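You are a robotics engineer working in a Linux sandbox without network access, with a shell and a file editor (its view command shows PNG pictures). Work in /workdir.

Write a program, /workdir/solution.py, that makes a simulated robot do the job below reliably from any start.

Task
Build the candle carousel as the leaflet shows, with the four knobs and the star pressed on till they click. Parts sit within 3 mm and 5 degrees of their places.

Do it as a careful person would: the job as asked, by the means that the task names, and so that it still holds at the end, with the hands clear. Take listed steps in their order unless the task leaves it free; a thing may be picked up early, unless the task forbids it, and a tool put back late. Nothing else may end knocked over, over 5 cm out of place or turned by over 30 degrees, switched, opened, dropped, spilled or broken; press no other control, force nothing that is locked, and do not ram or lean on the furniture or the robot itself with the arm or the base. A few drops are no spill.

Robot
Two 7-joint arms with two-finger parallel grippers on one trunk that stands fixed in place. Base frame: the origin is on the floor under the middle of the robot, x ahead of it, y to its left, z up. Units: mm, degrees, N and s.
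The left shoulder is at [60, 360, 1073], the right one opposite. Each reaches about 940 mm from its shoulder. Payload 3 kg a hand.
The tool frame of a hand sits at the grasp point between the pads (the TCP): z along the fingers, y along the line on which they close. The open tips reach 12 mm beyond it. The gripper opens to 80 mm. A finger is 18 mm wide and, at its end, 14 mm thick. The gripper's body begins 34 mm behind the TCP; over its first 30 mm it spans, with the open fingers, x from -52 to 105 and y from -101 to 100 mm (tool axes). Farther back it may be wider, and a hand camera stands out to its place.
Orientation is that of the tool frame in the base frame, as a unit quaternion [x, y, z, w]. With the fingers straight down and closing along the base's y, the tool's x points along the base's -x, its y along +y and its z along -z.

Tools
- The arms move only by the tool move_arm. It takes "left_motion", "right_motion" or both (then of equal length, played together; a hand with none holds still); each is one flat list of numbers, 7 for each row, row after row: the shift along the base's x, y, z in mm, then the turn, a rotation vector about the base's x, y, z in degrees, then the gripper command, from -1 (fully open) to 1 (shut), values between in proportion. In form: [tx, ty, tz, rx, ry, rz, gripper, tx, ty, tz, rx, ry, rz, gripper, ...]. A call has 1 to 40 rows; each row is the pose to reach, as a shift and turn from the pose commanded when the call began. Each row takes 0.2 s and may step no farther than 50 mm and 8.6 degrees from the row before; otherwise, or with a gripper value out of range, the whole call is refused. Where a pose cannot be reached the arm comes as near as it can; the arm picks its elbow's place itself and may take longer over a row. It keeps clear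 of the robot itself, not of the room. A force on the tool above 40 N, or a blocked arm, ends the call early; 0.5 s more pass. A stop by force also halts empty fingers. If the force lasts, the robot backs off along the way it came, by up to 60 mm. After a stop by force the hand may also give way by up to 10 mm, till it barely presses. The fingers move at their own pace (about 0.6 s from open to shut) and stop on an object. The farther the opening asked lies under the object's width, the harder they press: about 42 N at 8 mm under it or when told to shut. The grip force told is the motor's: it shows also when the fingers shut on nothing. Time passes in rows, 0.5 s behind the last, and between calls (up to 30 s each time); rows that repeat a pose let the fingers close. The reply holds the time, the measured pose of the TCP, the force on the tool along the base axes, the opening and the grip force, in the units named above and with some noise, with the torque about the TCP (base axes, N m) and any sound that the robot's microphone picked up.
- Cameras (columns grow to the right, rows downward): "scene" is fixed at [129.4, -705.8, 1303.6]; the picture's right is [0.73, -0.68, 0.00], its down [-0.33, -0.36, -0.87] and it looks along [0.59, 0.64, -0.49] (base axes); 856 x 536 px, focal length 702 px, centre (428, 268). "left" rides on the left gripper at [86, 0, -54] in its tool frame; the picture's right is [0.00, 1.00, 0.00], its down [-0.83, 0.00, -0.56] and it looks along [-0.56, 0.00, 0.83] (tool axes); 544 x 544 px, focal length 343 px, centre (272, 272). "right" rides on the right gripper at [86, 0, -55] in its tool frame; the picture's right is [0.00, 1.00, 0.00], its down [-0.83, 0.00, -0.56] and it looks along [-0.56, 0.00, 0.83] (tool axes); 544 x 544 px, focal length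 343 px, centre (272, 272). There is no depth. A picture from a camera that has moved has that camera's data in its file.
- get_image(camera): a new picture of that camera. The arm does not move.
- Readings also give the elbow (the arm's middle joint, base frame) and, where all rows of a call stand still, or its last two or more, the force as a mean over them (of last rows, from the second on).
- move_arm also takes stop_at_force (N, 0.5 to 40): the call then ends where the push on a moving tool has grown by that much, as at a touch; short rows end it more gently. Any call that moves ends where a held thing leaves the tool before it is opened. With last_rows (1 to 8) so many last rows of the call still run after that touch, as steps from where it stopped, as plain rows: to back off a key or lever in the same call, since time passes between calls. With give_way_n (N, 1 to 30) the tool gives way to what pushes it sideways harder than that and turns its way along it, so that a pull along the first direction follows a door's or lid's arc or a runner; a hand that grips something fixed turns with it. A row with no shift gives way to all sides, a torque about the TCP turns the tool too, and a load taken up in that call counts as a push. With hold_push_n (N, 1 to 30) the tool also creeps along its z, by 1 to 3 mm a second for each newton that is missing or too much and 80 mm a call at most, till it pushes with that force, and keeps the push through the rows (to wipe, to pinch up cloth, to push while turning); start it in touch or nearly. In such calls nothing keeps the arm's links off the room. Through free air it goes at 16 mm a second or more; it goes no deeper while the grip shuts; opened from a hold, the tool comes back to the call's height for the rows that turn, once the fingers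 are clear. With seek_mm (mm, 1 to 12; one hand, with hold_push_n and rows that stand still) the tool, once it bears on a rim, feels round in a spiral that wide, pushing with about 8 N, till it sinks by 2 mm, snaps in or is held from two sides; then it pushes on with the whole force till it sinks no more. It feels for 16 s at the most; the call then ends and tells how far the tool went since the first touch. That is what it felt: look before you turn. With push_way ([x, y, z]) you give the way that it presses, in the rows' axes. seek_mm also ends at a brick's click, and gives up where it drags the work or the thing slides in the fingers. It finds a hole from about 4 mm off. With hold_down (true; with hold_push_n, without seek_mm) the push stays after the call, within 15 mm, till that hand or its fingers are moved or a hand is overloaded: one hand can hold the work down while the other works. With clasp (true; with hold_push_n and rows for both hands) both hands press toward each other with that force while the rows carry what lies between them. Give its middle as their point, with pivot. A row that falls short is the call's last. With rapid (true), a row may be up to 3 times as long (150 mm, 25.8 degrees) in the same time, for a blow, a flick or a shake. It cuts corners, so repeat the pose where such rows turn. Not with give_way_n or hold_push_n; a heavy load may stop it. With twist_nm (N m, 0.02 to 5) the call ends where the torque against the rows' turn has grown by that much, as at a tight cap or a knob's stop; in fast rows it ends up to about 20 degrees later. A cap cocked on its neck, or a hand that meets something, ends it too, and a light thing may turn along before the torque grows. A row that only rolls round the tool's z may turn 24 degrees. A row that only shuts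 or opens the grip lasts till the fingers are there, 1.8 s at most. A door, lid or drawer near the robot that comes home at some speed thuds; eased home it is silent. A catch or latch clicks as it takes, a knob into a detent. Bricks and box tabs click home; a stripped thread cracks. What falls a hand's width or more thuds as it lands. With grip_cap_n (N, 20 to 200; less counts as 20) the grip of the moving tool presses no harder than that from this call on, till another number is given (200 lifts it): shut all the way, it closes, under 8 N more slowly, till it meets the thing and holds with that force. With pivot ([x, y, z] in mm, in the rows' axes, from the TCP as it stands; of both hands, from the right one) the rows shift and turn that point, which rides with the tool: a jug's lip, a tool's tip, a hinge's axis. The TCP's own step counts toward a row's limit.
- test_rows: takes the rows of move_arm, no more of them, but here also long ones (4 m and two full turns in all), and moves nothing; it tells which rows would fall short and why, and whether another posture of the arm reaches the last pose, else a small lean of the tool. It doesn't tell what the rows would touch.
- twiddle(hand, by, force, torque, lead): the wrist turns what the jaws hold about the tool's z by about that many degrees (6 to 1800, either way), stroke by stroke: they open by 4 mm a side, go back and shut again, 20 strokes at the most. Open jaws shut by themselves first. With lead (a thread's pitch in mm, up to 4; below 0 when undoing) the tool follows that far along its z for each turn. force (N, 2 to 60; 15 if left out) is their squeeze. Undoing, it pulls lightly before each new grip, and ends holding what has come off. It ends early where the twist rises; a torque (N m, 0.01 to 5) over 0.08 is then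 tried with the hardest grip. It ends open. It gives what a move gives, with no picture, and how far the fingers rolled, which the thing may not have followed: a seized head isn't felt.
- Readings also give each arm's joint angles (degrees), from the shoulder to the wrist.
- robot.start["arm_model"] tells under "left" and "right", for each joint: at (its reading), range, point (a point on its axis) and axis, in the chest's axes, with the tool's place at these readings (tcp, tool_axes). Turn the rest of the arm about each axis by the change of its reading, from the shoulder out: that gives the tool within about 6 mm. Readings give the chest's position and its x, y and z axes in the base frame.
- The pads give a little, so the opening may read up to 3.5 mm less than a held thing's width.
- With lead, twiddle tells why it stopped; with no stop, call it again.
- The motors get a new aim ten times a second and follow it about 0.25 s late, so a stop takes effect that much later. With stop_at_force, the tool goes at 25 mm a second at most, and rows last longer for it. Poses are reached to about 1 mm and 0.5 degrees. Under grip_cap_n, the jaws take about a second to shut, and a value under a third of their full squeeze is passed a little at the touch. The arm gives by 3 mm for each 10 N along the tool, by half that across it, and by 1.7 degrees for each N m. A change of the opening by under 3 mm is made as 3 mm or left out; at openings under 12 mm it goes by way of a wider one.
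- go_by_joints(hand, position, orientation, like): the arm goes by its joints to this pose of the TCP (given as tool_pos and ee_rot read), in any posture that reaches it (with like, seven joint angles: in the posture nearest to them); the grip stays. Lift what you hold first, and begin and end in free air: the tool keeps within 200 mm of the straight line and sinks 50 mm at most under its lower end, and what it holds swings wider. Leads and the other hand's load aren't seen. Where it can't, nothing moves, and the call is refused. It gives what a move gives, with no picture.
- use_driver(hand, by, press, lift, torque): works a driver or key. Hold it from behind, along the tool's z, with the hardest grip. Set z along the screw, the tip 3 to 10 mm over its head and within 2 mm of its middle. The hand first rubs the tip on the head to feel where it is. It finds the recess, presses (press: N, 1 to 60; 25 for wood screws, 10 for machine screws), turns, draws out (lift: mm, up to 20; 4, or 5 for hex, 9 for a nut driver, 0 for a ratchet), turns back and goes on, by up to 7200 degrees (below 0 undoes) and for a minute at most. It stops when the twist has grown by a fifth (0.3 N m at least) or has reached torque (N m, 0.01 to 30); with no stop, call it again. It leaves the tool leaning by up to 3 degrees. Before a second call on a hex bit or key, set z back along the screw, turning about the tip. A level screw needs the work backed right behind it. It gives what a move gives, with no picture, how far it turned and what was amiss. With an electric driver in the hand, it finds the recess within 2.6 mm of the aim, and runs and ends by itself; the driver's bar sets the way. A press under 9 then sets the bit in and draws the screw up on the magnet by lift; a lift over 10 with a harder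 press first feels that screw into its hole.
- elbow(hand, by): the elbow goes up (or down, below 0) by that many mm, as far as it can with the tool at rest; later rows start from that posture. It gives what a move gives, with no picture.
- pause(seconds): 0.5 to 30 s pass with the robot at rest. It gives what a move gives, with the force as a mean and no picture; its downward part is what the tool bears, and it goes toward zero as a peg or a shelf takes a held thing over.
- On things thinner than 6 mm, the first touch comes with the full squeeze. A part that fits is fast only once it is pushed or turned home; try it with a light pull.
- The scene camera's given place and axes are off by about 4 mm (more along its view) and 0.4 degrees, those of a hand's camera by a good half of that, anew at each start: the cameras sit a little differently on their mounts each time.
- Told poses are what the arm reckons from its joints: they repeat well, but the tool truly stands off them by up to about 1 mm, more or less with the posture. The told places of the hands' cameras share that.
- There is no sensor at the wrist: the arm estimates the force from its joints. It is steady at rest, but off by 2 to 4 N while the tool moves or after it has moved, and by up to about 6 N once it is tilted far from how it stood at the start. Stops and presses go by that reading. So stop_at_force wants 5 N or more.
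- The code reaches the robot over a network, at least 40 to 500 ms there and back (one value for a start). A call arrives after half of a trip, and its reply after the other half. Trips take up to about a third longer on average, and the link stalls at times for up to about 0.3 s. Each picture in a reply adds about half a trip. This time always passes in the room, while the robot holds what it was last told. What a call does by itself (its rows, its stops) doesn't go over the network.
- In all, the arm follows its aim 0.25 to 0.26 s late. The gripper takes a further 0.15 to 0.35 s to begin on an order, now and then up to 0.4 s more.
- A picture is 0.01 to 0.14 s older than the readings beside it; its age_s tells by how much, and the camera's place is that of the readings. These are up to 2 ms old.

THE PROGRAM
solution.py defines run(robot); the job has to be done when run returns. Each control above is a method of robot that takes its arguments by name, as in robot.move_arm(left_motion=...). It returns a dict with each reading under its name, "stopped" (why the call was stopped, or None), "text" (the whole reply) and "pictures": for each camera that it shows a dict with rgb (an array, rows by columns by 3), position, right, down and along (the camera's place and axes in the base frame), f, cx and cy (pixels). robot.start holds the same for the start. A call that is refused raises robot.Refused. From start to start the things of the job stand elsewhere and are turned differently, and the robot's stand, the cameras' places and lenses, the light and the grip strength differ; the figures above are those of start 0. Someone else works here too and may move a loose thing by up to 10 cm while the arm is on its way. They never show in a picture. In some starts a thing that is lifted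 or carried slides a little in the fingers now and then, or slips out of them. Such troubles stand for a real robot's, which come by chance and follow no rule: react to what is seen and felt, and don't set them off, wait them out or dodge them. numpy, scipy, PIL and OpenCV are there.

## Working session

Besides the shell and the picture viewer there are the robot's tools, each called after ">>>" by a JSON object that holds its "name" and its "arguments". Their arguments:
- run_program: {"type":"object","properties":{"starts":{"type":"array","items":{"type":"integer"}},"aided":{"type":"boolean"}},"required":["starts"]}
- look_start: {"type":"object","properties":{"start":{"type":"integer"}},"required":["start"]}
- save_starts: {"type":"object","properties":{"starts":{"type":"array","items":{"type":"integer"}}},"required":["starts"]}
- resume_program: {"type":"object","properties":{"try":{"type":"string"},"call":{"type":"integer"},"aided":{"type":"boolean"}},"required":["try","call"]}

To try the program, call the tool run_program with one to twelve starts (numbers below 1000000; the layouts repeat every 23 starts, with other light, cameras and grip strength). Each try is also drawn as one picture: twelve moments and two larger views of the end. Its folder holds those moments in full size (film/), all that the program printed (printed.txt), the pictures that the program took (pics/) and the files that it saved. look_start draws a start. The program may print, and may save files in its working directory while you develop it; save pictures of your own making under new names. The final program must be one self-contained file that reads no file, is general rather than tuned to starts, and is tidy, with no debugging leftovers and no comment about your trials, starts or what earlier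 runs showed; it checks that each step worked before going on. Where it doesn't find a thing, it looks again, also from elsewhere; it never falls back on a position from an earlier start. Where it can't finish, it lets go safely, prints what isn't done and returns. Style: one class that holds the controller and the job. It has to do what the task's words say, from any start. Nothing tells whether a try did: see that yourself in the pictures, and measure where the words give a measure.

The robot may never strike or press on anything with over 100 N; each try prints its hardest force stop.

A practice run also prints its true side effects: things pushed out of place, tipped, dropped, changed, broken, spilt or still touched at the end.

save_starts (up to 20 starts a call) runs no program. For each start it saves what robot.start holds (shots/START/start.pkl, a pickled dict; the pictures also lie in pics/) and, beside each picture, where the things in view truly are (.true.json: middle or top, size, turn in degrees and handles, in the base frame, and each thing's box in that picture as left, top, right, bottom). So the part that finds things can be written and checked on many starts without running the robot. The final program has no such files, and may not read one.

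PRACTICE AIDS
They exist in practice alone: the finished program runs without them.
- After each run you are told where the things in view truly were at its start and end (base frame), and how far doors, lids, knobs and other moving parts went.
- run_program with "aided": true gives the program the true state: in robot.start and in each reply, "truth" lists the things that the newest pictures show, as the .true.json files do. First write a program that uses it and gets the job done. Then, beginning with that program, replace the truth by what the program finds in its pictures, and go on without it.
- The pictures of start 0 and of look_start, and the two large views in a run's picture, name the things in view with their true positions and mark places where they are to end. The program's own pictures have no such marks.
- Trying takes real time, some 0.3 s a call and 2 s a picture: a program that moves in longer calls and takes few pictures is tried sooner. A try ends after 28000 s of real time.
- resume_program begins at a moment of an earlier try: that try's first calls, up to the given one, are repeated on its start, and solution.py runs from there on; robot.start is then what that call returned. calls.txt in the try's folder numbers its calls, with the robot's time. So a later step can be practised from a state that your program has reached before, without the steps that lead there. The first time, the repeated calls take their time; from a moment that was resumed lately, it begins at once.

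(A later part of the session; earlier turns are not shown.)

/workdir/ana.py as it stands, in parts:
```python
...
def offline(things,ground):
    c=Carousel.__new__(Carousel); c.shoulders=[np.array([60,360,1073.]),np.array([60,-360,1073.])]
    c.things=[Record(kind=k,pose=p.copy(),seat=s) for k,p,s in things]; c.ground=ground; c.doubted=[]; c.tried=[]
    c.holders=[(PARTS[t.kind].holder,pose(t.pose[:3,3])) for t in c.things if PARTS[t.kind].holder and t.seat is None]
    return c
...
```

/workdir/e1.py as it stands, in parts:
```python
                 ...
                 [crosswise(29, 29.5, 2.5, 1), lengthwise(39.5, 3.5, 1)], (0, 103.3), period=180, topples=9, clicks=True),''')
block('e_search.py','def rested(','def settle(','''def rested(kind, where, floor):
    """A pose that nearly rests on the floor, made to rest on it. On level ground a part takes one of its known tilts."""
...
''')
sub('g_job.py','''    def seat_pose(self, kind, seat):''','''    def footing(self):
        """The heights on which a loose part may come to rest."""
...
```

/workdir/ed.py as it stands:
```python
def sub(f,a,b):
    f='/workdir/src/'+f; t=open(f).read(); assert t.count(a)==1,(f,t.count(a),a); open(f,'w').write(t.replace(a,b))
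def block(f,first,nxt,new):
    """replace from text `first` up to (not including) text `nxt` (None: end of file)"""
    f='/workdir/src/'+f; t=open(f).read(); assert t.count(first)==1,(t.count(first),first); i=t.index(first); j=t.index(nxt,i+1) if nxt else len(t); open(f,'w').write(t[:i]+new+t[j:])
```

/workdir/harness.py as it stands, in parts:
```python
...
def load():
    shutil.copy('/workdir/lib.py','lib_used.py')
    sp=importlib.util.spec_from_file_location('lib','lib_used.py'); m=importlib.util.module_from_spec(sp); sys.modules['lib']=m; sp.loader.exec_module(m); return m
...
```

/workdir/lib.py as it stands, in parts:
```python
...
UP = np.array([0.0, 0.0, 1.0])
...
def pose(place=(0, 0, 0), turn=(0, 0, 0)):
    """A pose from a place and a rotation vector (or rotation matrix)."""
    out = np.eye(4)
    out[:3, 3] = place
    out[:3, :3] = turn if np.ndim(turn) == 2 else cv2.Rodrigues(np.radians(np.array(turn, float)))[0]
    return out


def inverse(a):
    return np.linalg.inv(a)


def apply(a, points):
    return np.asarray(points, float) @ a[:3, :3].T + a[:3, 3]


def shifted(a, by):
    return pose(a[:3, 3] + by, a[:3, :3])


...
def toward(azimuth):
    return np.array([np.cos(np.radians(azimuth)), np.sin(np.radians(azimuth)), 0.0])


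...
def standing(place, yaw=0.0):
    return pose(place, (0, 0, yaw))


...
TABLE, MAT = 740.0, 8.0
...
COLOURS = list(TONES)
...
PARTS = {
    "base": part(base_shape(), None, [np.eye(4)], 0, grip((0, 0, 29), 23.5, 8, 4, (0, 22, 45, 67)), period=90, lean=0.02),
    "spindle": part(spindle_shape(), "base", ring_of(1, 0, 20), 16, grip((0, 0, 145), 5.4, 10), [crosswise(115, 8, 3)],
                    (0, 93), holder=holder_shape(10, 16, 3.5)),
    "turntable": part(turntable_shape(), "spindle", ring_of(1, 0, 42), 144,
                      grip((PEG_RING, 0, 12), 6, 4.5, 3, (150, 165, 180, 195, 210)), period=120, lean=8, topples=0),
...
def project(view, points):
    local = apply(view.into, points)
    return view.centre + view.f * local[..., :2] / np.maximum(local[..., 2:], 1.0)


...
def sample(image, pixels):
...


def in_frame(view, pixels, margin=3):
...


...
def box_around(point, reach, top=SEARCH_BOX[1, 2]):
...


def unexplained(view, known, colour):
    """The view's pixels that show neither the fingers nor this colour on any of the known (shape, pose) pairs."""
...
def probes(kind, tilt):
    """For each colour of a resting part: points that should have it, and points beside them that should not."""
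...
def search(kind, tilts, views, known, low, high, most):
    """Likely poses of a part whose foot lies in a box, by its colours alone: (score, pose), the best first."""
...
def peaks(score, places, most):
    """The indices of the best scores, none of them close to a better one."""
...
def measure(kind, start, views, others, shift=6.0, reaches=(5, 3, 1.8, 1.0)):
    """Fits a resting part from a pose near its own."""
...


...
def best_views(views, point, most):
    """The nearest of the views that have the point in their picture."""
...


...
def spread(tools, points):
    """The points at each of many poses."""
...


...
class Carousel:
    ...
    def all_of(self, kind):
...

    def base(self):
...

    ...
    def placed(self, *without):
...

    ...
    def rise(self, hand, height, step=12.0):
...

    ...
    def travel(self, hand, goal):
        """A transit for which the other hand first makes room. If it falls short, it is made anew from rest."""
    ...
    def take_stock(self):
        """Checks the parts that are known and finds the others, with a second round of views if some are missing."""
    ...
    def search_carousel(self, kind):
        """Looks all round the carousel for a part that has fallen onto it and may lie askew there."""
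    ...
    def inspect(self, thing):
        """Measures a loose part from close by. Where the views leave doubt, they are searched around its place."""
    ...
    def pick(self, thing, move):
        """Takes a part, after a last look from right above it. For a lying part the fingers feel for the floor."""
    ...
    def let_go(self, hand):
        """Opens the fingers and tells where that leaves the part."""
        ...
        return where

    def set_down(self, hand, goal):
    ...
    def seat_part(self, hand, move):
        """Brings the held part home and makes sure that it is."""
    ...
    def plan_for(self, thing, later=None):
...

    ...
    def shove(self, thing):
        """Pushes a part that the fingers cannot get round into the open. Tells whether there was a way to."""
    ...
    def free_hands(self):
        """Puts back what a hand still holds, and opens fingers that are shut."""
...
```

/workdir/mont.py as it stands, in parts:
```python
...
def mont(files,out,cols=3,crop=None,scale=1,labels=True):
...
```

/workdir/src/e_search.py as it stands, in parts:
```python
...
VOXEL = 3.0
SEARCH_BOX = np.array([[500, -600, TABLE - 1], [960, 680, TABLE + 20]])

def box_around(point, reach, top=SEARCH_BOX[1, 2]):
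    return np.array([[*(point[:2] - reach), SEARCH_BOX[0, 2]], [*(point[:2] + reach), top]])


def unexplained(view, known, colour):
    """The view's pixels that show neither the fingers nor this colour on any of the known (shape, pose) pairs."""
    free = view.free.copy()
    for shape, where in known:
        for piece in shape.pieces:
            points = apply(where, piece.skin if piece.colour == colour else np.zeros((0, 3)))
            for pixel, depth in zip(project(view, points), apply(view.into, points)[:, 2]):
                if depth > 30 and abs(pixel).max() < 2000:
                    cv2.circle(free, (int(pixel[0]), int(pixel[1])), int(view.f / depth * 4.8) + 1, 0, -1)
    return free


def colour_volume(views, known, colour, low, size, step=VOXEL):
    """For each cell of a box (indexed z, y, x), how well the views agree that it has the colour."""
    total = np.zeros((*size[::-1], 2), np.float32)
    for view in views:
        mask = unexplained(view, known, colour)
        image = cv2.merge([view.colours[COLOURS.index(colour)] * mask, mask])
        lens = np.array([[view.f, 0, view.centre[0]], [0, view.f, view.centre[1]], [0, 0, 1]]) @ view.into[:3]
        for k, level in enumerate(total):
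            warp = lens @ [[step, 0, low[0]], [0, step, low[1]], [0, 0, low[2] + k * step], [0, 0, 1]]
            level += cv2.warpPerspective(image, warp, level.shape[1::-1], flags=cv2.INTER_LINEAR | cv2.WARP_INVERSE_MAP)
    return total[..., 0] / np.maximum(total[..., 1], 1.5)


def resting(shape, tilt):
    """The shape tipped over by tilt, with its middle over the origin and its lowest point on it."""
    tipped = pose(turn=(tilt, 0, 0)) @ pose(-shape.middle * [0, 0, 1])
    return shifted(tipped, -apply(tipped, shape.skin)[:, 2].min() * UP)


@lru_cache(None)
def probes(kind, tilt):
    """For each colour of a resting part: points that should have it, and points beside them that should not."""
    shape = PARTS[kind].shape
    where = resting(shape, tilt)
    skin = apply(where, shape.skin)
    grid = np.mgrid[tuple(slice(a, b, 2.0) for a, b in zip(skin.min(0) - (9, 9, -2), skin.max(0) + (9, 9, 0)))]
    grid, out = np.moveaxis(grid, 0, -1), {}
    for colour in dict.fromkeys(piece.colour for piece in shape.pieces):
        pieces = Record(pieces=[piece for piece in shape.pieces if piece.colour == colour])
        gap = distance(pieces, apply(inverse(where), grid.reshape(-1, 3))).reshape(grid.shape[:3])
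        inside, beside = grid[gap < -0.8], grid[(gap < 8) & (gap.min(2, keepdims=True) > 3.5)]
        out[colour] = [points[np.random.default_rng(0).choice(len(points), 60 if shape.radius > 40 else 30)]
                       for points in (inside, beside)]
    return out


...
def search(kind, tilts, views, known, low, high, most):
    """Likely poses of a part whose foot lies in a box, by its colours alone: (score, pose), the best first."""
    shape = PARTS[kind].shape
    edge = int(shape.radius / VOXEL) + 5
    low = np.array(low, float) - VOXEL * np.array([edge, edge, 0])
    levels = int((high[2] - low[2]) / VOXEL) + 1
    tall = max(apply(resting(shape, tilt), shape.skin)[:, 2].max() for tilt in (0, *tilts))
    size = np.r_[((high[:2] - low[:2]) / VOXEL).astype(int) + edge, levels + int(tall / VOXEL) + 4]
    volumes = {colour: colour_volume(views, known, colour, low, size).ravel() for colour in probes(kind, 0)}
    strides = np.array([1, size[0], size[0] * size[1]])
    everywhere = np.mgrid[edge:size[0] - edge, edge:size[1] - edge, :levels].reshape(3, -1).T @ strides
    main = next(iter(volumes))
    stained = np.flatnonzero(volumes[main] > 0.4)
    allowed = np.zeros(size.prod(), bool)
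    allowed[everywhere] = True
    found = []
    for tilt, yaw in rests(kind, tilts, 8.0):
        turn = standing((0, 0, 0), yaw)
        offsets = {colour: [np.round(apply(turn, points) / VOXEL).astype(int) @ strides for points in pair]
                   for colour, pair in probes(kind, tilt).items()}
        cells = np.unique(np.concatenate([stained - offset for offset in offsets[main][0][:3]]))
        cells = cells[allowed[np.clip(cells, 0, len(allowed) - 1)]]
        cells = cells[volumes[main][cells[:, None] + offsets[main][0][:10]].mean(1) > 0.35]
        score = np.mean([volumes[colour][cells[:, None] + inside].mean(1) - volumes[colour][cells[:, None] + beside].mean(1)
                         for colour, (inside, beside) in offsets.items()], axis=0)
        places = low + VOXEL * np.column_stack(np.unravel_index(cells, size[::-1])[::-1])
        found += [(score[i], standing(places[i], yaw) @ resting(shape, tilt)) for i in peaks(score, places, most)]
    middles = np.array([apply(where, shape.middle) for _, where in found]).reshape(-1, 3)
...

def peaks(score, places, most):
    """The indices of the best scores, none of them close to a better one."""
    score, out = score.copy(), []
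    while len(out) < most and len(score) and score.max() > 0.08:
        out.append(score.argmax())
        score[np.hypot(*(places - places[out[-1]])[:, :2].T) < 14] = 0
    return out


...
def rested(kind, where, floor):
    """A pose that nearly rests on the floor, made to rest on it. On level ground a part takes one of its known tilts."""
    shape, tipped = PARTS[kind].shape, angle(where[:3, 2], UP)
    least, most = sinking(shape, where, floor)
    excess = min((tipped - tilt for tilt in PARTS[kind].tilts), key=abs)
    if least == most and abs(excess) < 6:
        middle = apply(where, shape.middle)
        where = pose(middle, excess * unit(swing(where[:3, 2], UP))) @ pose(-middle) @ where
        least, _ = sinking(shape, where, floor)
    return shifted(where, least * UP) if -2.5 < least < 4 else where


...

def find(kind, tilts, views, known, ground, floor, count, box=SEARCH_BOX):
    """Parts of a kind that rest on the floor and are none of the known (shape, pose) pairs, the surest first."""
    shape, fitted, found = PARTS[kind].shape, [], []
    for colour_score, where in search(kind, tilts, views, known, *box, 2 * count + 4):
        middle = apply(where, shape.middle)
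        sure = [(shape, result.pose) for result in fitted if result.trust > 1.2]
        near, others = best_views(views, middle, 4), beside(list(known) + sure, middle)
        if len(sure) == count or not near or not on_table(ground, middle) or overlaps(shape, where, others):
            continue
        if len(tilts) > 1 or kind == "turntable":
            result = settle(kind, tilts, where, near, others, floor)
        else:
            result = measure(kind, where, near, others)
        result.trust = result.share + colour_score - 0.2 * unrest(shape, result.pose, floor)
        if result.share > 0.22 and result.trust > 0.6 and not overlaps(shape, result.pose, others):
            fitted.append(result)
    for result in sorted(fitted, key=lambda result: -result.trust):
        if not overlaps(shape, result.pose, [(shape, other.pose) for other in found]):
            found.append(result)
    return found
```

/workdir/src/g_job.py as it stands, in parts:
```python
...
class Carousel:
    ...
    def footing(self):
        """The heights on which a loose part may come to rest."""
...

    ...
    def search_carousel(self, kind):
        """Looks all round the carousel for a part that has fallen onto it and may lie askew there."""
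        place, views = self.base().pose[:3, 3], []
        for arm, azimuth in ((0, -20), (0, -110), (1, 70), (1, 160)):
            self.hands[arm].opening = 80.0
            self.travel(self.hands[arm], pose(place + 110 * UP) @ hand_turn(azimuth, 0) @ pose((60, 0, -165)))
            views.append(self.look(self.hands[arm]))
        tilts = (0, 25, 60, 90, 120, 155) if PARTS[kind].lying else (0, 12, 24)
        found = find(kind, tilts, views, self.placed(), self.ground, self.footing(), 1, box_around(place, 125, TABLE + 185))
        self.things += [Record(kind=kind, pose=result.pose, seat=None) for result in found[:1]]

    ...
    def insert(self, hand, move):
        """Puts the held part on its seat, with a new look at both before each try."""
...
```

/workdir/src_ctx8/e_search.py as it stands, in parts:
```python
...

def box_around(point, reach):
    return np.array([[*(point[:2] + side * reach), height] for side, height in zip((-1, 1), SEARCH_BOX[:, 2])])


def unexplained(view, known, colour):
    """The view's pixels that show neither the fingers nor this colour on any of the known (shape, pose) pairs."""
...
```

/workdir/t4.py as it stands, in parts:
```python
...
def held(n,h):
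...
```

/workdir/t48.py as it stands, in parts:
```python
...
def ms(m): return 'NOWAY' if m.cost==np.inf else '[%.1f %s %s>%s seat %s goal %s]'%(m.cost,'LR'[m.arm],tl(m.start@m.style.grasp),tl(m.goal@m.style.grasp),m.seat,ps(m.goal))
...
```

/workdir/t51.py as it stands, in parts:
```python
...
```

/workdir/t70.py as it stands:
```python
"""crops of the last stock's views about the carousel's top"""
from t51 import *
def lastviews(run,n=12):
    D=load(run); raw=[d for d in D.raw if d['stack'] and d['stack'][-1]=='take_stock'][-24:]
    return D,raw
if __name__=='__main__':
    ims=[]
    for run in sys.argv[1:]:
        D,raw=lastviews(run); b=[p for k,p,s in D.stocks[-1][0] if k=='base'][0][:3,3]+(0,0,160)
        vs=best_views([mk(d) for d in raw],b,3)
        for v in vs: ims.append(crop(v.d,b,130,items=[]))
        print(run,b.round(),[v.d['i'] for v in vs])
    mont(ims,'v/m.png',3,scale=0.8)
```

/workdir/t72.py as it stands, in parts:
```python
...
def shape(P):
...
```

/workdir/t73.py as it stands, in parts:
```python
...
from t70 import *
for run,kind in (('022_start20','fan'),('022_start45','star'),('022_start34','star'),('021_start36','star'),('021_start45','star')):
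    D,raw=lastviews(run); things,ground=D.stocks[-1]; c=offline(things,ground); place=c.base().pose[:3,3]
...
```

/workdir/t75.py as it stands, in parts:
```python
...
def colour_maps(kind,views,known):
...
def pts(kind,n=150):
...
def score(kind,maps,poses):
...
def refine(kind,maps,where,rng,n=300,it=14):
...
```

>>> {"name": "resume_program", "arguments": {"try": "022_start18", "call": 436}}

```text
start 18: the program ran to its end; ended at 1146 s after 24 calls; force stops 0; side effects: none; picture: runs/025_start18/film.png
truly, at the start (base frame, mm): carousel base middle [735.0, 60.0, 758.0], turned -90.0 degrees; steel spindle middle [834.0, 247.0, 833.0], turned -93.0 degrees; white turntable middle [671.0, 456.0, 769.0], turned -169.0 degrees; fir tree middle [785.0, 291.0, 775.0], turned -118.0 degrees; fir tree middle [685.0, 193.0, 767.0], turned 70.0 degrees; fir tree middle [576.0, 278.0, 767.0], turned -168.0 degrees; turned pillar middle [835.0, -110.0, 814.0], turned -90.0 degrees; turned pillar middle [835.0, -165.0, 814.0], turned -90.0 degrees; turned pillar middle [775.0, -110.0, 814.0], turned -90.0 degrees; turned pillar middle [775.0, -165.0, 814.0], turned -90.0 degrees; red cross brace middle [790.0, -282.0, 764.0], turned -45.0 degrees; little red candle middle [680.0, -120.0, 778.0], turned -90.0 degrees; little red candle middle [680.0, -186.0, 778.0], turned -90.0 degrees; little red candle middle [680.0, -252.0, 778.0], turned -90.0 degrees; little red candle middle [680.0, -318.0, 778.0], turned -90.0 degrees; fan wheel middle [855.0, 428.0, 759.0], turned -75.0 degrees
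truly, at the end (base frame, mm): carousel base middle [641.0, 59.0, 758.0], turned -89.0 degrees; steel spindle middle [641.0, 59.0, 843.0], turned -168.0 degrees; white turntable middle [641.0, 59.0, 795.0], turned 94.0 degrees; fir tree middle [623.0, 86.0, 815.0], turned -174.0 degrees; fir tree middle [673.0, 61.0, 815.0], turned -29.0 degrees; fir tree middle [626.0, 29.0, 815.0], turned -165.0 degrees; turned pillar middle [592.0, 9.0, 824.0], turned -69.0 degrees; turned pillar middle [590.0, 107.0, 824.0], turned -13.0 degrees; turned pillar middle [689.0, 110.0, 824.0], turned -120.0 degrees; turned pillar middle [691.0, 10.0, 824.0], turned -12.0 degrees; red cross brace middle [641.0, 59.0, 877.0], turned -44.0 degrees; little red candle middle [722.0, 61.0, 791.0], turned 152.0 degrees; little red candle middle [643.0, -22.0, 791.0], turned -43.0 degrees; little red candle middle [560.0, 57.0, 791.0], turned -59.0 degrees; little red candle middle [639.0, 140.0, 791.0], turned -44.0 degrees; fan wheel middle [656.0, 96.0, 894.0], turned -168.0 degrees
['(656.6 96.6 883.6 | t6.2 az-96 yaw-59.4)']
```

```bash
cd /workdir && cat > exp.py <<'E'
import json
def experiment(c):
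    job=json.load(open('/workdir/exp.json')); kind=job['kind']; stock=lambda: type(c).take_stock(c)
    loose=lambda: [t for t in c.all_of(kind) if t.seat is None]
    def take():
        for i in range(6):
            try:
                thing=loose()[0]; c.inspect(thing); move=c.plan_for(thing)
                if move.cost==np.inf: print('noway',c.shove(thing)); continue
                c.tried.append(move.start@move.style.grasp); hand=c.pick(thing,move); c.rise(hand,22,5.0)
                if move.seat is not None: return hand,move
                c.set_down(hand,move.goal)
            except RuntimeError as e:
                print(e); c.free_hands(); stock()
                if len(loose())<n: c.search_carousel(kind)
    n=len(loose())
    for dx,dy in job['at']:
        hand,move=take(); c.tried=[]
        c.travel(hand,shifted(move.goal@inverse(hand.held.pose),(dx,dy,PARTS[kind].entry+28)))
        c.let_go(hand); c.rise(hand,60); c.search_carousel(kind)
        if len(loose())<n: print('not on the carousel'); stock()
        print(dx,dy,[ps(t.pose) for t in loose()][-1:])
        if len(loose())<n: return
        c.things.sort(key=lambda t: t.seat is None and t.kind==kind and t is not c.things[-1])
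    hand,move=take(); c.seat_part(hand,move); print('seated')
E
echo '{"kind":"fan","at":[[0,8],[-25,10],[20,-40],[5,60]]}' > exp.json
```

```text
(no output)
```

>>> {"name": "resume_program", "arguments": {"try": "022_start18", "call": 436}}

```text
start 18: the program ran to its end; ended at 1276 s after 78 calls; force stops 0; side effects: none; picture: runs/026_start18/film.png
truly, at the start (base frame, mm): carousel base middle [735.0, 60.0, 758.0], turned -90.0 degrees; steel spindle middle [834.0, 247.0, 833.0], turned -93.0 degrees; white turntable middle [671.0, 456.0, 769.0], turned -169.0 degrees; fir tree middle [785.0, 291.0, 775.0], turned -118.0 degrees; fir tree middle [685.0, 193.0, 767.0], turned 70.0 degrees; fir tree middle [576.0, 278.0, 767.0], turned -168.0 degrees; turned pillar middle [835.0, -110.0, 814.0], turned -90.0 degrees; turned pillar middle [835.0, -165.0, 814.0], turned -90.0 degrees; turned pillar middle [775.0, -110.0, 814.0], turned -90.0 degrees; turned pillar middle [775.0, -165.0, 814.0], turned -90.0 degrees; red cross brace middle [790.0, -282.0, 764.0], turned -45.0 degrees; little red candle middle [680.0, -120.0, 778.0], turned -90.0 degrees; little red candle middle [680.0, -186.0, 778.0], turned -90.0 degrees; little red candle middle [680.0, -252.0, 778.0], turned -90.0 degrees; little red candle middle [680.0, -318.0, 778.0], turned -90.0 degrees; fan wheel middle [855.0, 428.0, 759.0], turned -75.0 degrees
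truly, at the end (base frame, mm): carousel base middle [641.0, 59.0, 758.0], turned -89.0 degrees; steel spindle middle [641.0, 59.0, 843.0], turned -168.0 degrees; white turntable middle [641.0, 59.0, 795.0], turned 94.0 degrees; fir tree middle [623.0, 86.0, 815.0], turned -174.0 degrees; fir tree middle [673.0, 61.0, 815.0], turned -29.0 degrees; fir tree middle [626.0, 29.0, 815.0], turned -165.0 degrees; turned pillar middle [592.0, 9.0, 824.0], turned -69.0 degrees; turned pillar middle [589.0, 108.0, 824.0], turned -11.0 degrees; turned pillar middle [688.0, 110.0, 824.0], turned -121.0 degrees; turned pillar middle [691.0, 11.0, 824.0], turned -12.0 degrees; red cross brace middle [640.0, 59.0, 877.0], turned -44.0 degrees; little red candle middle [722.0, 61.0, 791.0], turned 152.0 degrees; little red candle middle [643.0, -22.0, 791.0], turned -43.0 degrees; little red candle middle [560.0, 57.0, 791.0], turned -59.0 degrees; little red candle middle [639.0, 140.0, 791.0], turned -44.0 degrees; fan wheel middle [637.0, 91.0, 909.0], turned -152.0 degrees
not on the carousel
0 8 []
```

```bash
cd /workdir && cat > t77.py <<'E'
from t70 import *
def cases(runs):
    for run,kind in runs:
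        D=load(run); raw=[d for d in D.raw if d['stack'] and d['stack'][-1]=='search_carousel']
        ground=load('022_start'+run.split('start')[1]).stocks[0][1] if not D.stocks else D.stocks[0][1]
        if not raw:
            D,raw=lastviews(run); things,ground=D.stocks[-1]; c=offline(things,ground); place=c.base().pose[:3,3]
            yield run,kind,c,[v for v in best_views([mk(d) for d in raw],place+(0,0,165),9) if v.pose[2,3]>1000]
        else:
            for i in range(0,len(raw),4): yield run+'/%d'%(i//4),kind,offline(raw[i]['things'],ground),[mk(d) for d in raw[i:i+4]]
if __name__=='__main__':
    ims=[v.rgb for r,k,c,vs in cases([(r,'fan') for r in sys.argv[1:]]) for v in vs]
    mont(ims,'v/m.png',4,scale=0.55)
E
python t77.py 025_start18 026_start18
```

```text
(no output)
```

View /workdir/v/m.png

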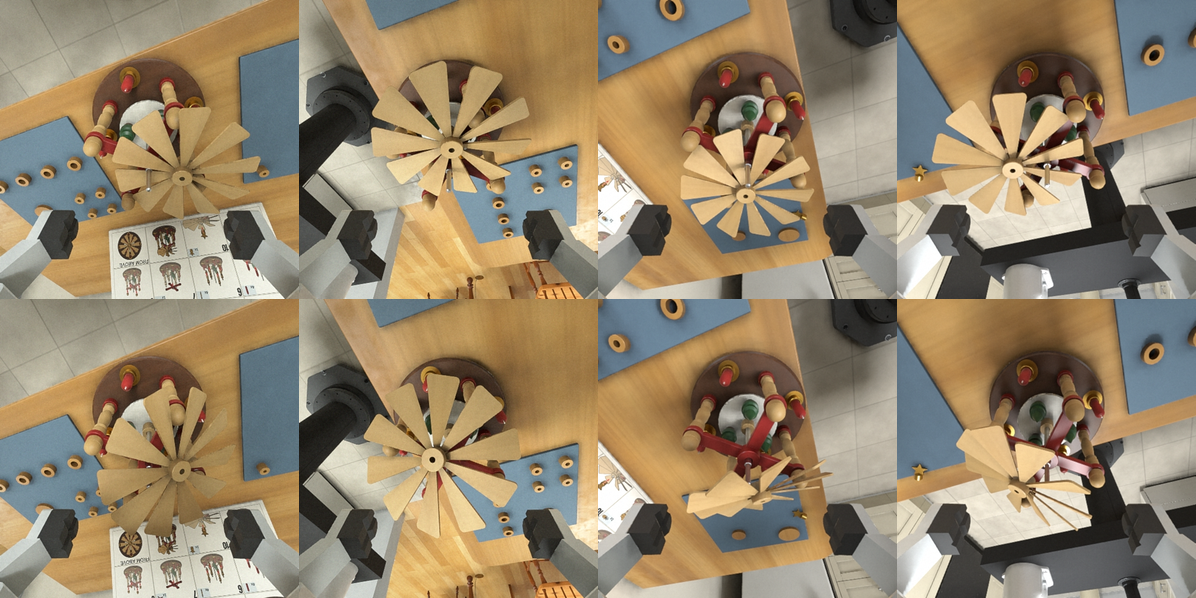

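```bash
cd /workdir && cat > t78.py <<'E'
from t77 import *
import t75
for run,kind,c,vs in cases([('025_start18','fan'),('026_start18','fan'),('022_start20','fan')]):
    place=c.base().pose[:3,3]; sh=PARTS[kind].shape
    t=time.time(); cand=search(kind,(0,12,24,36),vs,c.placed(),*box_around(place,125,TABLE+185),6); print(run,'%.0fs'%(time.time()-t))
    maps=t75.colour_maps(kind,vs,c.placed()); rng=np.random.default_rng(0)
    for s,w in cand[:4]:
        m=apply(w,sh.middle); near=best_views(vs,m,4); t=time.time()
        r0=max((measure(kind,w@standing((0,0,0),y),near,c.placed(),reaches=(12,8,5,3,1.8,1)) for y in (0,-9,9,18)),key=lambda r:r.score)
        s2,w2=t75.refine(kind,maps,w,rng)
        r=max((measure(kind,w2@standing((0,0,0),y),near,c.placed(),reaches=(12,8,5,3,1.8,1)) for y in (0,-9,9,18)),key=lambda r:r.score)
        print('  %.2f'%s,ps(w),'%.2f'%r0.share,'| %.2f'%s2,ps(w2),'->',ps(r.pose),'%.2f'%r.share,'%.2f'%t75.score(kind,maps,[r.pose])[0])
E
python t78.py
```

```text
025_start18/0 36s
  0.50 (659.0 97.8 887.9 | t12.0 az-151 yaw-61.3) 0.47 | 0.54 (658.2 96.0 885.0 | t6.7 az-112 yaw-60.8) -> (656.6 96.6 883.6 | t6.2 az-96 yaw-59.4) 0.47 0.53
  0.48 (640.4 86.5 887.9 | t12.0 az-128 yaw-38.3) 0.19 | 0.57 (656.7 94.6 885.8 | t7.4 az-96 yaw-23.3) -> (656.6 96.6 883.5 | t6.2 az-95 yaw-23.4) 0.47 0.55
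  0.47 (710.6 78.7 880.8 | t36.0 az-113 yaw-23.0) 0.09 | 0.30 (645.9 92.8 882.7 | t75.3 az-130 yaw-43.1) -> (649.2 94.9 880.7 | t77.2 az-126 yaw-36.1) 0.12 0.24
  0.46 (696.2 139.0 892.8 | t36.0 az25 yaw114.9) 0.08 | 0.29 (674.0 112.4 902.9 | t43.4 az37 yaw135.0) -> (669.7 108.8 899.8 | t48.2 az39 yaw130.5) 0.09 0.18
026_start18/0 33s
  0.50 (650.0 179.8 799.8 | t36.0 az-52 yaw38.3) 0.09 | 0.28 (651.8 178.0 808.6 | t37.0 az-49 yaw63.2) -> (649.1 176.4 808.2 | t32.0 az-32 yaw67.3) 0.09 0.26
  0.49 (705.0 87.7 901.0 | t0.0 az0 yaw9.0) 0.09 | 0.36 (641.6 88.3 895.2 | t20.8 az131 yaw-75.1) -> (637.6 85.6 900.1 | t30.8 az98 yaw-75.7) 0.49 0.47
  0.48 (639.7 88.4 901.8 | t36.0 az124 yaw-145.5) 0.49 | 0.49 (638.2 86.9 901.9 | t28.8 az101 yaw-150.5) -> (637.6 85.6 900.0 | t30.8 az98 yaw-151.6) 0.49 0.48
  0.48 (599.1 140.9 814.4 | t24.0 az-29 yaw61.3) 0.09 | 0.27 (606.6 144.5 810.2 | t30.7 az-48 yaw75.1) -> (604.0 142.3 809.1 | t35.8 az-47 yaw81.2) 0.08 0.20
022_start20 17s
  0.62 (678.0 116.3 916.8 | t36.0 az-151 yaw-61.3) 0.07 | 0.42 (669.4 114.7 920.7 | t46.2 az-85 yaw-112.4) -> (673.8 116.5 924.4 | t50.4 az-93 yaw-106.1) 0.07 0.36
  0.61 (645.5 99.3 922.8 | t36.0 az163 yaw-107.2) 0.08 | 0.42 (668.5 116.5 907.2 | t9.4 az121 yaw-136.6) -> (670.3 117.9 897.8 | t13.8 az94 yaw-137.3) 0.09 0.30
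  0.61 (651.3 119.5 907.8 | t36.0 az117 yaw-153.2) 0.11 | 0.46 (670.3 111.1 912.1 | t25.4 az94 yaw-169.1) -> (669.8 114.4 912.3 | t29.4 az93 yaw-162.0) 0.09 0.34
  0.58 (623.8 100.7 949.8 | t36.0 az147 yaw-122.6) 0.08 | 0.39 (670.2 112.8 915.5 | t9.9 az70 yaw-134.6) -> (674.3 116.0 908.6 | t15.2 az62 yaw-133.7) 0.10 0.34
```

```bash
cd /workdir && cat > t79.py <<'E'
from t77 import *
import t75
def score2(kind,maps,poses):
    tot=0
    for colour,(pin,pout) in t75.pts(kind).items():
        for sign,p in ((1,pin),(-1,pout)):
            w=spread(poses,p); vals=[]
            for v,im in maps[colour]:
                px=project(v,w); s=sample(im,px)*in_frame(v,px)[...,None]; vals.append(s)
            vals=np.array(vals); seen=vals[...,1].sum(0)
            hull=np.prod(vals[...,0]+1-vals[...,1],axis=0)*np.minimum(seen/2,1)
            tot=tot+sign*hull.mean(1)
    return tot/len(t75.pts(kind))
t75.score=score2
truth={'025':((656.6,96.6,883.6),6.2,-96),'026':((637.6,85.6,900),30.8,98),'022':((648,141,891),33,80)}
for run,kind,c,vs in cases([('025_start18','fan'),('026_start18','fan'),('022_start20','fan')]):
    place=c.base().pose[:3,3]; sh=PARTS[kind].shape
    maps=t75.colour_maps(kind,vs,c.placed()); rng=np.random.default_rng(0)
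    p,tl_,az=truth[run[:3]]; w=pose(p,tl_*toward(az+90))
    s2,w2=t75.refine(kind,maps,w,rng); near=best_views(vs,w[:3,3],4)
    r=max((measure(kind,w2@standing((0,0,0),y),near,c.placed(),reaches=(12,8,5,3,1.8,1)) for y in (0,-9,9,18)),key=lambda r:r.score)
    print(run,'truth %.2f'%s2,ps(r.pose),'%.2f'%r.share,'%.2f'%score2(kind,maps,[r.pose])[0])
    t=time.time(); N=30000
    P=np.tile(np.eye(4),(N,1,1)); lean=rng.normal(0,17,(N,3))*(1,1,0)
    P[:,:3,:3]=(Rotation.from_rotvec(lean,degrees=True)*Rotation.from_euler('z',rng.uniform(0,360,(N,1)),degrees=True)).as_matrix(); P[:,:3,3]=place+rng.uniform((-100,-100,20),(100,100,185),(N,3))
    s=np.concatenate([score2(kind,maps,P[i:i+2000]) for i in range(0,N,2000)]); print('   sampled %.0fs'%(time.time()-t))
    for i in np.argsort(-s)[:6]:
        s2,w2=t75.refine(kind,maps,P[i],rng)
        r=max((measure(kind,w2@standing((0,0,0),y),near,c.placed(),reaches=(12,8,5,3,1.8,1)) for y in (0,-9,9,18)),key=lambda r:r.score)
        print('  %.2f'%s[i],ps(P[i]),'| %.2f'%s2,ps(w2),'->',ps(r.pose),'%.2f'%r.share)
E
python t79.py
```

```text
025_start18/0 truth 0.54 (656.6 96.6 883.5 | t6.2 az-95 yaw-23.4) 0.47 0.53
   sampled 2s
  0.34 (654.9 102.7 884.0 | t13.4 az-94 yaw49.4) | 0.55 (656.2 97.3 882.6 | t9.1 az-107 yaw46.9) -> (656.6 96.6 883.6 | t6.1 az-96 yaw48.3) 0.47
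  0.28 (654.8 91.0 873.2 | t8.5 az58 yaw122.4) | 0.54 (657.7 95.3 882.5 | t6.2 az-90 yaw120.7) -> (656.6 96.6 883.5 | t6.1 az-96 yaw120.7) 0.47
  0.28 (695.5 134.1 884.6 | t5.9 az34 yaw-72.1) | 0.33 (684.5 126.6 888.7 | t14.5 az43 yaw-85.3) -> (679.7 123.5 882.4 | t14.6 az16 yaw-95.7) 0.11
  0.28 (655.0 87.4 868.4 | t21.4 az65 yaw-94.8) | 0.55 (656.7 97.7 883.7 | t5.6 az-103 yaw-96.6) -> (656.6 96.6 883.5 | t6.2 az-95 yaw-95.5) 0.47
  0.27 (645.3 149.5 781.4 | t28.5 az-41 yaw-158.4) | 0.34 (652.5 160.1 777.2 | t56.8 az-97 yaw178.3) -> (653.6 165.4 758.9 | t71.6 az-104 yaw177.8) 0.10
  0.26 (643.9 86.7 883.7 | t4.7 az22 yaw66.7) | 0.55 (656.4 95.8 882.9 | t6.7 az-93 yaw84.0) -> (656.7 96.6 883.5 | t6.2 az-95 yaw84.5) 0.47
026_start18/0 truth 0.41 (646.9 100.0 887.1 | t31.1 az106 yaw-16.2) 0.15 0.28
   sampled 2s
  0.28 (655.4 120.8 875.5 | t9.5 az164 yaw-69.6) | 0.48 (659.2 100.9 890.3 | t30.6 az94 yaw-53.7) -> (654.6 95.9 889.3 | t38.7 az94 yaw-32.5) 0.15
  0.28 (640.2 81.2 889.6 | t12.3 az107 yaw144.9) | 0.40 (662.4 104.7 883.4 | t26.5 az113 yaw161.0) -> (652.9 96.9 887.4 | t33.1 az100 yaw166.3) 0.14
  0.27 (656.5 111.9 878.1 | t10.2 az-165 yaw81.6) | 0.42 (661.0 102.6 882.7 | t25.4 az105 yaw84.6) -> (652.0 95.6 886.1 | t33.3 az96 yaw90.6) 0.14
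  0.26 (654.6 116.4 883.5 | t21.5 az113 yaw-8.0) | 0.33 (658.7 103.3 882.1 | t30.1 az51 yaw1.4) -> (650.4 97.6 879.4 | t32.7 az56 yaw19.6) 0.13
  0.26 (656.7 113.4 876.4 | t24.6 az99 yaw-34.2) | 0.48 (659.1 100.7 890.7 | t29.1 az95 yaw-55.7) -> (652.4 96.2 892.5 | t30.3 az104 yaw-50.8) 0.14
  0.25 (655.3 99.7 881.7 | t37.7 az23 yaw57.8) | 0.42 (652.3 101.5 888.9 | t29.8 az93 yaw45.5) -> (648.6 94.5 890.6 | t31.9 az100 yaw51.5) 0.15
022_start20 truth 0.61 (648.4 140.8 892.7 | t31.9 az95 yaw-21.8) 0.43 0.57
   sampled 3s
  0.41 (650.6 125.0 908.2 | t39.0 az100 yaw146.4) | 0.48 (665.8 112.5 912.7 | t28.1 az90 yaw158.8) -> (662.1 117.1 911.3 | t27.4 az85 yaw177.2) 0.09
  0.36 (668.9 117.3 913.2 | t26.6 az95 yaw121.9) | 0.42 (678.8 123.0 903.7 | t30.3 az99 yaw116.5) -> (673.8 119.4 909.3 | t33.1 az87 yaw127.2) 0.10
  0.33 (677.1 110.3 909.5 | t42.2 az124 yaw20.6) | 0.48 (667.9 113.4 907.4 | t24.8 az93 yaw7.5) -> (665.6 117.1 905.8 | t27.0 az84 yaw24.3) 0.08
  0.31 (706.2 154.6 878.4 | t44.3 az46 yaw25.2) | 0.39 (709.5 147.5 889.5 | t46.2 az57 yaw46.7) -> (719.2 154.5 877.8 | t42.4 az63 yaw58.3) 0.08
  0.30 (724.0 170.3 855.9 | t43.6 az83 yaw-9.8) | 0.40 (720.3 156.6 868.7 | t49.4 az41 yaw-23.1) -> (732.8 157.5 854.4 | t53.1 az39 yaw-37.2) 0.08
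  0.30 (674.3 118.6 906.4 | t1.4 az72 yaw-72.7) | 0.45 (672.7 119.4 906.9 | t22.4 az96 yaw-56.2) -> (665.3 121.3 907.5 | t24.6 az77 yaw-36.0) 0.09
```

```bash
cd /workdir && cat > t80.py <<'E'
from t77 import *
import t75
POW=float(os.environ.get('POW',2))
def score3(kind,maps,poses):
    tot=0
    for colour,(pin,pout) in t75.pts(kind).items():
        for sign,p in ((1,pin[:80]),(-1,pout[:80])):
            w=spread(poses,p); s=0
            for v,im,lens in maps[colour]:
                q=w@lens[:,:3].T+lens[:,3]; px=q[...,:2]/np.maximum(q[...,2:],1)
                s=s+np.concatenate([cv2.remap(im,px[i:i+30000],None,cv2.INTER_LINEAR) for i in range(0,len(px),30000)]).sum(1)
            tot=tot+sign*s[:,0]/np.maximum(s[:,1],2*w.shape[1])
    return tot/len(t75.pts(kind))
def hunt(kind,vs,known,place,rng):
    sh=PARTS[kind].shape; maps={}
    for colour in probes(kind,0):
        maps[colour]=[]
        for v in vs:
            m=unexplained(v,known,colour); lens=(np.array([[v.f,0,v.centre[0]],[0,v.f,v.centre[1]],[0,0,1]])@v.into[:3]).astype(np.float32)
            maps[colour].append((v,cv2.merge([v.colours[COLOURS.index(colour)]**POW*m,m]),lens))
    N=60000; turns=Rotation.random(N,rng) if PARTS[kind].lying else Rotation.from_rotvec(rng.normal(0,18,(N,3))*(1,1,0),degrees=True)*Rotation.from_euler('z',rng.uniform(0,360,(N,1)),degrees=True)
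    mid=place+rng.uniform((-110,-110,20),(110,110,185),(N,3))
    for sg in (14,12,10,8,6,4,3,2,1):
        P=np.tile(np.eye(4),(len(mid),1,1)); P[:,:3,:3]=turns.as_matrix(); P[:,:3,3]=mid-turns.apply(sh.middle)
        s=score3(kind,maps,P); best=np.argsort(-s)[:300]
        if sg==1: break
        idx=np.repeat(best,60); k=(np.arange(len(idx))%60>0)[:,None]*sg*rng.uniform(0.2,1,(len(idx),1))
        mid=mid[idx]+k*rng.normal(size=(len(idx),3)); turns=Rotation.from_rotvec(k*rng.normal(size=(len(idx),3))*(1 if sh.radius>40 else 3),degrees=True)*turns[idx]
    return [(s[i],P[i]) for i in peaks(s,mid,4)]
if __name__=='__main__':
  for run,kind,c,vs in cases([('025_start18','fan'),('026_start18','fan'),('022_start20','fan'),('022_start45','star'),('022_start34','star'),('021_start36','star'),('021_start45','star')]):
    place=c.base().pose[:3,3]; t=time.time(); res=hunt(kind,vs,c.placed(),place,np.random.default_rng(0)); print(run,'%.0fs'%(time.time()-t))
    for s,w in res[:2]:
        near=best_views(vs,w[:3,3],4)
        r=max((measure(kind,w@standing((0,0,0),y),near,c.placed(),reaches=(12,8,5,3,1.8,1)) for y in (0,-9,9,18)),key=lambda r:r.score)
        print('  %.2f'%s,ps(w),'->',ps(r.pose),'%.2f'%r.share)
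E
python t80.py
```

```text
025_start18/0 6s
  0.62 (657.6 96.8 884.9 | t7.0 az-109 yaw47.5) -> (656.6 96.6 883.6 | t6.1 az-96 yaw48.3) 0.47
026_start18/0 5s
  0.57 (637.1 86.6 901.4 | t29.8 az103 yaw144.0) -> (637.6 85.6 900.0 | t30.8 az98 yaw143.7) 0.49
022_start20 7s
  0.58 (654.9 126.5 906.6 | t22.5 az96 yaw100.2) -> (652.3 127.2 906.5 | t25.9 az87 yaw101.5) 0.10
022_start45 8s
  0.58 (612.7 145.9 903.4 | t53.3 az-172 yaw-69.3) -> (613.5 144.5 892.0 | t41.7 az-171 yaw-46.5) 0.26
022_start34 7s
  0.62 (611.2 -13.2 922.9 | t122.6 az-24 yaw151.8) -> (615.4 -14.4 918.8 | t72.6 az-20 yaw19.1) 0.28
  0.61 (626.0 -19.3 910.1 | t43.2 az154 yaw172.6) -> (630.0 -20.1 897.3 | t35.5 az165 yaw-164.9) 0.27
021_start36 8s
  0.57 (638.1 29.7 920.6 | t131.3 az70 yaw-56.1) -> (640.5 27.8 917.9 | t147.2 az61 yaw-56.2) 0.33
  0.56 (648.0 47.3 904.6 | t47.7 az180 yaw-78.5) -> (647.2 48.9 903.2 | t41.1 az-162 yaw-67.2) 0.28
021_start45 8s
  0.63 (635.2 149.6 906.3 | t51.2 az-172 yaw-82.0) -> (634.8 144.8 895.2 | t40.2 az178 yaw-70.1) 0.27
  0.63 (622.7 144.4 920.6 | t144.6 az14 yaw91.0) -> (625.4 141.7 919.1 | t152.8 az14 yaw113.3) 0.32
```

```bash
cd /workdir && cat > e2.py <<'E'
from ed import *
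block('e_search.py','def colour_volume(','def resting(','''def lens_of(view):
    return np.array([[view.f, 0, view.centre[0]], [0, view.f, view.centre[1]], [0, 0, 1]]) @ view.into[:3]


def stain(view, known, colour, power=1):
    """For each pixel: how well it has a colour that the known parts do not explain, and whether it counts."""
    mask = unexplained(view, known, colour)
    return cv2.merge([view.colours[COLOURS.index(colour)] ** power * mask, mask])


def colour_volume(views, known, colour, low, size, step=VOXEL):
    """For each cell of a box (indexed z, y, x), how well the views agree that it has the colour."""
    total = np.zeros((*size[::-1], 2), np.float32)
    for view in views:
        image = stain(view, known, colour)
        for k, layer in enumerate(total):
            warp = lens_of(view) @ [[step, 0, low[0]], [0, step, low[1]], [0, 0, low[2] + k * step], [0, 0, 1]]
            layer += cv2.warpPerspective(image, warp, layer.shape[1::-1], flags=cv2.INTER_LINEAR | cv2.WARP_INVERSE_MAP)
    return total[..., 0] / np.maximum(total[..., 1], 1.5)


''')
sub('e_search.py','def probes(kind, tilt):','def probes(kind, tilt, count):')
sub('e_search.py','''        out[colour] = [points[np.random.default_rng(0).choice(len(points), 60 if shape.radius > 40 else 30)]
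                       for points in (inside, beside)]''','''        out[colour] = [points[np.random.default_rng(0).choice(len(points), count)] for points in (inside, beside)]''')
sub('e_search.py','''    shape = PARTS[kind].shape
    edge = int(shape.radius / VOXEL) + 5''','''    shape = PARTS[kind].shape
    edge, count = int(shape.radius / VOXEL) + 5, 60 if shape.radius > 40 else 30''')
sub('e_search.py','for colour in probes(kind, 0)}','for colour in probes(kind, 0, count)}')
sub('e_search.py','probes(kind, tilt).items()}','probes(kind, tilt, count).items()}')
sub('e_search.py','def peaks(score','''def search_askew(kind, views, known, place):
    """Likely poses, at any tilt, of a part on the carousel: random poses, of which the best are varied less and less."""
    this, dice = PARTS[kind], np.random.default_rng(0)
    pairs = {colour: np.vstack(pair) - resting(this.shape, 0)[:3, 3] for colour, pair in probes(kind, 0, 80).items()}
    stains = {colour: [stain(view, known, colour, 2) for view in views] for colour in pairs}

    def match(poses, colour):
        points, total = spread(poses, pairs[colour]), 0
        for view, image in zip(views, stains[colour]):
            lens = lens_of(view).astype(np.float32)
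            seen = points @ lens[:, :3].T + lens[:, 3]
            total += cv2.remap(image, seen[..., :2] / np.maximum(seen[..., 2:], 1), None, cv2.INTER_LINEAR)
        total = total.reshape(len(poses), 2, 80, 2).sum(2)
        return total[..., 0] / np.maximum(total[..., 1], 160) @ (1, -1)

    middles = place + dice.uniform((-110, -110, 20), (110, 110, 185), (30000, 3))
    turns = Rotation.from_rotvec(dice.normal(0, 1.5 if this.lying else 0.3, middles.shape) * (1, 1, 0))
    turns *= Rotation.from_rotvec(dice.uniform(0, 2 * np.pi, (len(turns), 1)) * UP)
    for reach in (0, 14, 12, 10, 8, 6, 4, 3, 2):
        steps = reach * dice.random((len(turns), 1)) * dice.normal(size=(2, *middles.shape))
        middles, turns = middles + steps[0], Rotation.from_rotvec(steps[1] / min(this.shape.radius, 60)) * turns
        poses = np.tile(np.eye(4), (len(turns), 1, 1))
        poses[:, :3, :3], poses[:, :3, 3] = turns.as_matrix(), middles - turns.apply(this.shape.middle)
        score = np.mean([match(poses, colour) for colour in pairs], axis=0)
        found = [(score[i], poses[i]) for i in peaks(score, middles, 4)]
        best = np.repeat(np.argsort(-score)[:400], 60)
        middles, turns = middles[best], turns[best]
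    return found


def peaks(score''')
block('e_search.py','def find(','        middle = apply(where, shape.middle)\n        sure','''def confirm(kind, tilts, candidates, views, known, ground, floor, count):
    """Those candidates of a search whose edges fit and that are none of the known (shape, pose) pairs, the surest first."""
    shape, fitted, found = PARTS[kind].shape, [], []
    for colour_score, where in candidates:
''')
sub('e_search.py','            result = measure(kind, where, near, others)\n','            result = measure(kind, where, near, others, reaches=(8, 5, 3, 1.8, 1.0))\n')
open('src/e_search.py','a').write('''

def find(kind, tilts, views, known, ground, floor, count, box=SEARCH_BOX):
    """Parts of a kind that rest in a box over the table."""
    return confirm(kind, tilts, search(kind, tilts, views, known, *box, 2 * count + 4), views, known, ground, floor, count)
''')
block('e_search.py','def box_around(','def unexplained(','''def box_around(point, reach):
    return np.array([[*(point[:2] + side * reach), height] for side, height in zip((-1, 1), SEARCH_BOX[:, 2])])


''')
sub('g_job.py','''        tilts = (0, 25, 60, 90, 120, 155) if PARTS[kind].lying else (0, 12, 24)
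        found = find(kind, tilts, views, self.placed(), self.ground, self.footing(), 1, box_around(place, 125, TABLE + 185))
''','''        tilts, candidates = range(0, 160, 30) if PARTS[kind].lying else (0,), search_askew(kind, views, self.placed(), place)
        found = confirm(kind, tilts, candidates, views, self.placed(), self.ground, self.footing(), 1)
''')
E
python e2.py && python build.py && cat > t81.py <<'E'
from t77 import *
from t48 import ms
def test(cs):
  for run,kind,c,vs in cases(cs):
    place=c.base().pose[:3,3]; t=time.time(); cand=search_askew(kind,vs,c.placed(),place); t1=time.time()-t
    r=confirm(kind,range(0,160,30) if PARTS[kind].lying else (0,),cand,vs,c.placed(),c.ground,c.footing(),1)
    print(run,['%.2f'%s for s,_ in cand],ps(cand[0][1]) if cand else '','->',[(ps(x.pose),'%.2f %.2f'%(x.share,x.trust)) for x in r[:2]],'%.0fs %.0fs'%(t1,time.time()-t))
    if r:
        th=Record(kind=kind,pose=r[0].pose,seat=None); c.things.append(th); m=c.plan_for(th); print('   ',ms(m),m.cost<np.inf and m.style.width)
if __name__=='__main__':
  test([tuple(a.split(':')) for a in sys.argv[1:]] or [('025_start18','fan'),('026_start18','fan'),('022_start20','fan'),('022_start45','star'),('022_start34','star'),('021_start36','star'),('021_start45','star')])
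E
python t81.py
```

```text
025_start18/0 ['0.58'] (720.9 67.3 884.7 | t46.0 az157 yaw-55.7) -> [] 4s 5s
026_start18/0 ['0.56'] (659.4 144.6 867.0 | t32.3 az-45 yaw23.5) -> [] 4s 5s
022_start20 ['0.69'] (678.6 108.8 919.5 | t21.5 az178 yaw-74.9) -> [] 5s 6s
022_start45 ['0.59', '0.58'] (603.5 140.2 917.2 | t157.0 az41 yaw-39.3) -> [('(589.1 145.4 888.1 | t53.9 az-7 yaw77.6)', '0.26 0.65'), ('(619.6 149.5 897.7 | t86.2 az-164 yaw-74.2)', '0.24 0.62')] 6s 15s
    NOWAY False
022_start34 ['0.64', '0.64'] (612.7 -12.0 919.7 | t114.3 az-26 yaw-14.7) -> [('(627.7 -18.7 923.1 | t110.7 az161 yaw-109.6)', '0.49 1.13')] 5s 14s
    [9.6 L 34/-19>-68/-136 seat None goal (605.8 243.3 749.1 | t9.0 az45 yaw135.0)] 29.5
021_start36 ['0.62', '0.61'] (640.5 26.1 917.6 | t124.5 az81 yaw-43.8) -> [('(642.9 23.3 915.5 | t107.2 az97 yaw-176.8)', '0.38 1.00')] 6s 15s
    NOWAY False
021_start45 ['0.66', '0.65'] (634.4 162.0 901.1 | t46.6 az-150 yaw109.8) -> [('(631.4 178.1 907.8 | t77.8 az-111 yaw-19.8)', '0.33 0.93'), ('(656.7 140.0 897.6 | t88.5 az159 yaw-110.7)', '0.27 0.71')] 6s 15s
    [8.3 R 18/69>-60/117 seat None goal (574.0 -126.0 740.0 | t0.0 az0 yaw30.0)] 29.5
```

```bash
cd /workdir && cat > e3.py <<'E'
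from ed import *
sub('e_search.py','def probes(kind, tilt, count):','def probes(kind, tilt, count, depth=0.8):')
sub('e_search.py','grid[gap < -0.8]','grid[gap < -depth]')
block('e_search.py','def search_askew(','    stains = ','''def search_askew(kind, views, known, place):
    """Likely poses of a flat part that leans on the carousel: random poses, of which the best are varied less and less."""
    shape, dice = PARTS[kind].shape, np.random.default_rng(0)
    pairs = {colour: np.vstack(pair) - resting(shape, 0)[:3, 3] for colour, pair in probes(kind, 0, 100, 0.1).items()}
''')
sub('e_search.py','''total.reshape(len(poses), 2, 80, 2).sum(2)
        return total[..., 0] / np.maximum(total[..., 1], 160) @ (1, -1)''','''total.reshape(len(poses), 2, 100, 2).sum(2)
        return total[..., 0] / np.maximum(total[..., 1], 200) @ (1, -1)''')
sub('e_search.py','dice.normal(0, 1.5 if this.lying else 0.3, middles.shape)','dice.normal(0, 0.3, middles.shape)')
sub('e_search.py','steps[1] / min(this.shape.radius, 60))','steps[1] / 60)')
sub('e_search.py','turns.apply(this.shape.middle)','turns.apply(shape.middle)')
block('e_search.py','def box_around(','def unexplained(','''def box_around(point, reach, top=SEARCH_BOX[1, 2]):
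    return np.array([[*(point[:2] - reach), SEARCH_BOX[0, 2]], [*(point[:2] + reach), top]])


''')
open('src/e_search.py','a').write('''

def find_fallen(kind, views, known, ground, floor, place):
    """Parts of a kind that have come to lie anyhow on the carousel at a place."""
    if PARTS[kind].lying:
        return find(kind, (0, 25, 60, 90, 120, 155), views, known, ground, floor, 1, box_around(place, 125, TABLE + 185))
    return confirm(kind, (0,), search_askew(kind, views, known, place), views, known, ground, floor, 1)
''')
sub('g_job.py','''        tilts, candidates = range(0, 160, 30) if PARTS[kind].lying else (0,), search_askew(kind, views, self.placed(), place)
        found = confirm(kind, tilts, candidates, views, self.placed(), self.ground, self.footing(), 1)
''','''        found = find_fallen(kind, views, self.placed(), self.ground, self.footing(), place)
''')
E
python e3.py && python build.py && python - <<'E'
t=open('t81.py').read()
a=t.index("cand=search_askew"); b=t.index("    if r:")
t=t[:a]+"""r=find_fallen(kind,vs,c.placed(),c.ground,c.footing(),place)
    print(run,[(ps(x.pose),'%.2f %.2f'%(x.share,x.trust)) for x in r[:2]],'%.0fs'%(time.time()-t))
"""+t[b:]
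open('t81.py','w').write(t)
E
python t81.py 025_start18:fan 026_start18:fan 022_start20:fan; python - <<'E'
import sys; sys.path.insert(0,'/workdir')
from t75 import *
for name,(a,b) in (('probes',probes('fan',0,100,0.1)['wood']),('pts',pts('fan')['wood'])):
    print(name,[np.histogram(np.hypot(*x[:,:2].T),[0,13,30,50,70,84,99])[0] for x in (a,b)],b[:,2].min(),b[:,2].max())
E
```

```text
025_start18/0 [('(656.6 96.6 883.5 | t6.2 az-95 yaw-23.4)', '0.47 1.08')] 6s
    [0.0 R 6/48>0/31 seat 0 goal (641.0 59.7 894.0 | t0.0 az0 yaw31.5)] 23
026_start18/0 [('(637.6 85.6 900.0 | t30.8 az98 yaw143.7)', '0.49 1.06')] 6s
    [0.3 R -14/86>18/49 seat 0 goal (641.0 59.7 894.0 | t0.0 az0 yaw31.5)] 23
022_start20 [('(648.4 140.8 892.7 | t31.9 az95 yaw121.7)', '0.43 1.09')] 7s
    [0.4 L 12/-80>-20/-71 seat 0 goal (641.7 103.2 893.6 | t0.1 az-1 yaw-89.2)] 23Traceback (most recent call last):
  File "<stdin>", line 3, in <module>
  File "/workdir/t75.py", line 8, in pts
    for colour in probes(kind,0):
                  ~~~~~~^^^^^^^^
TypeError: probes() missing 1 required positional argument: 'count'
```

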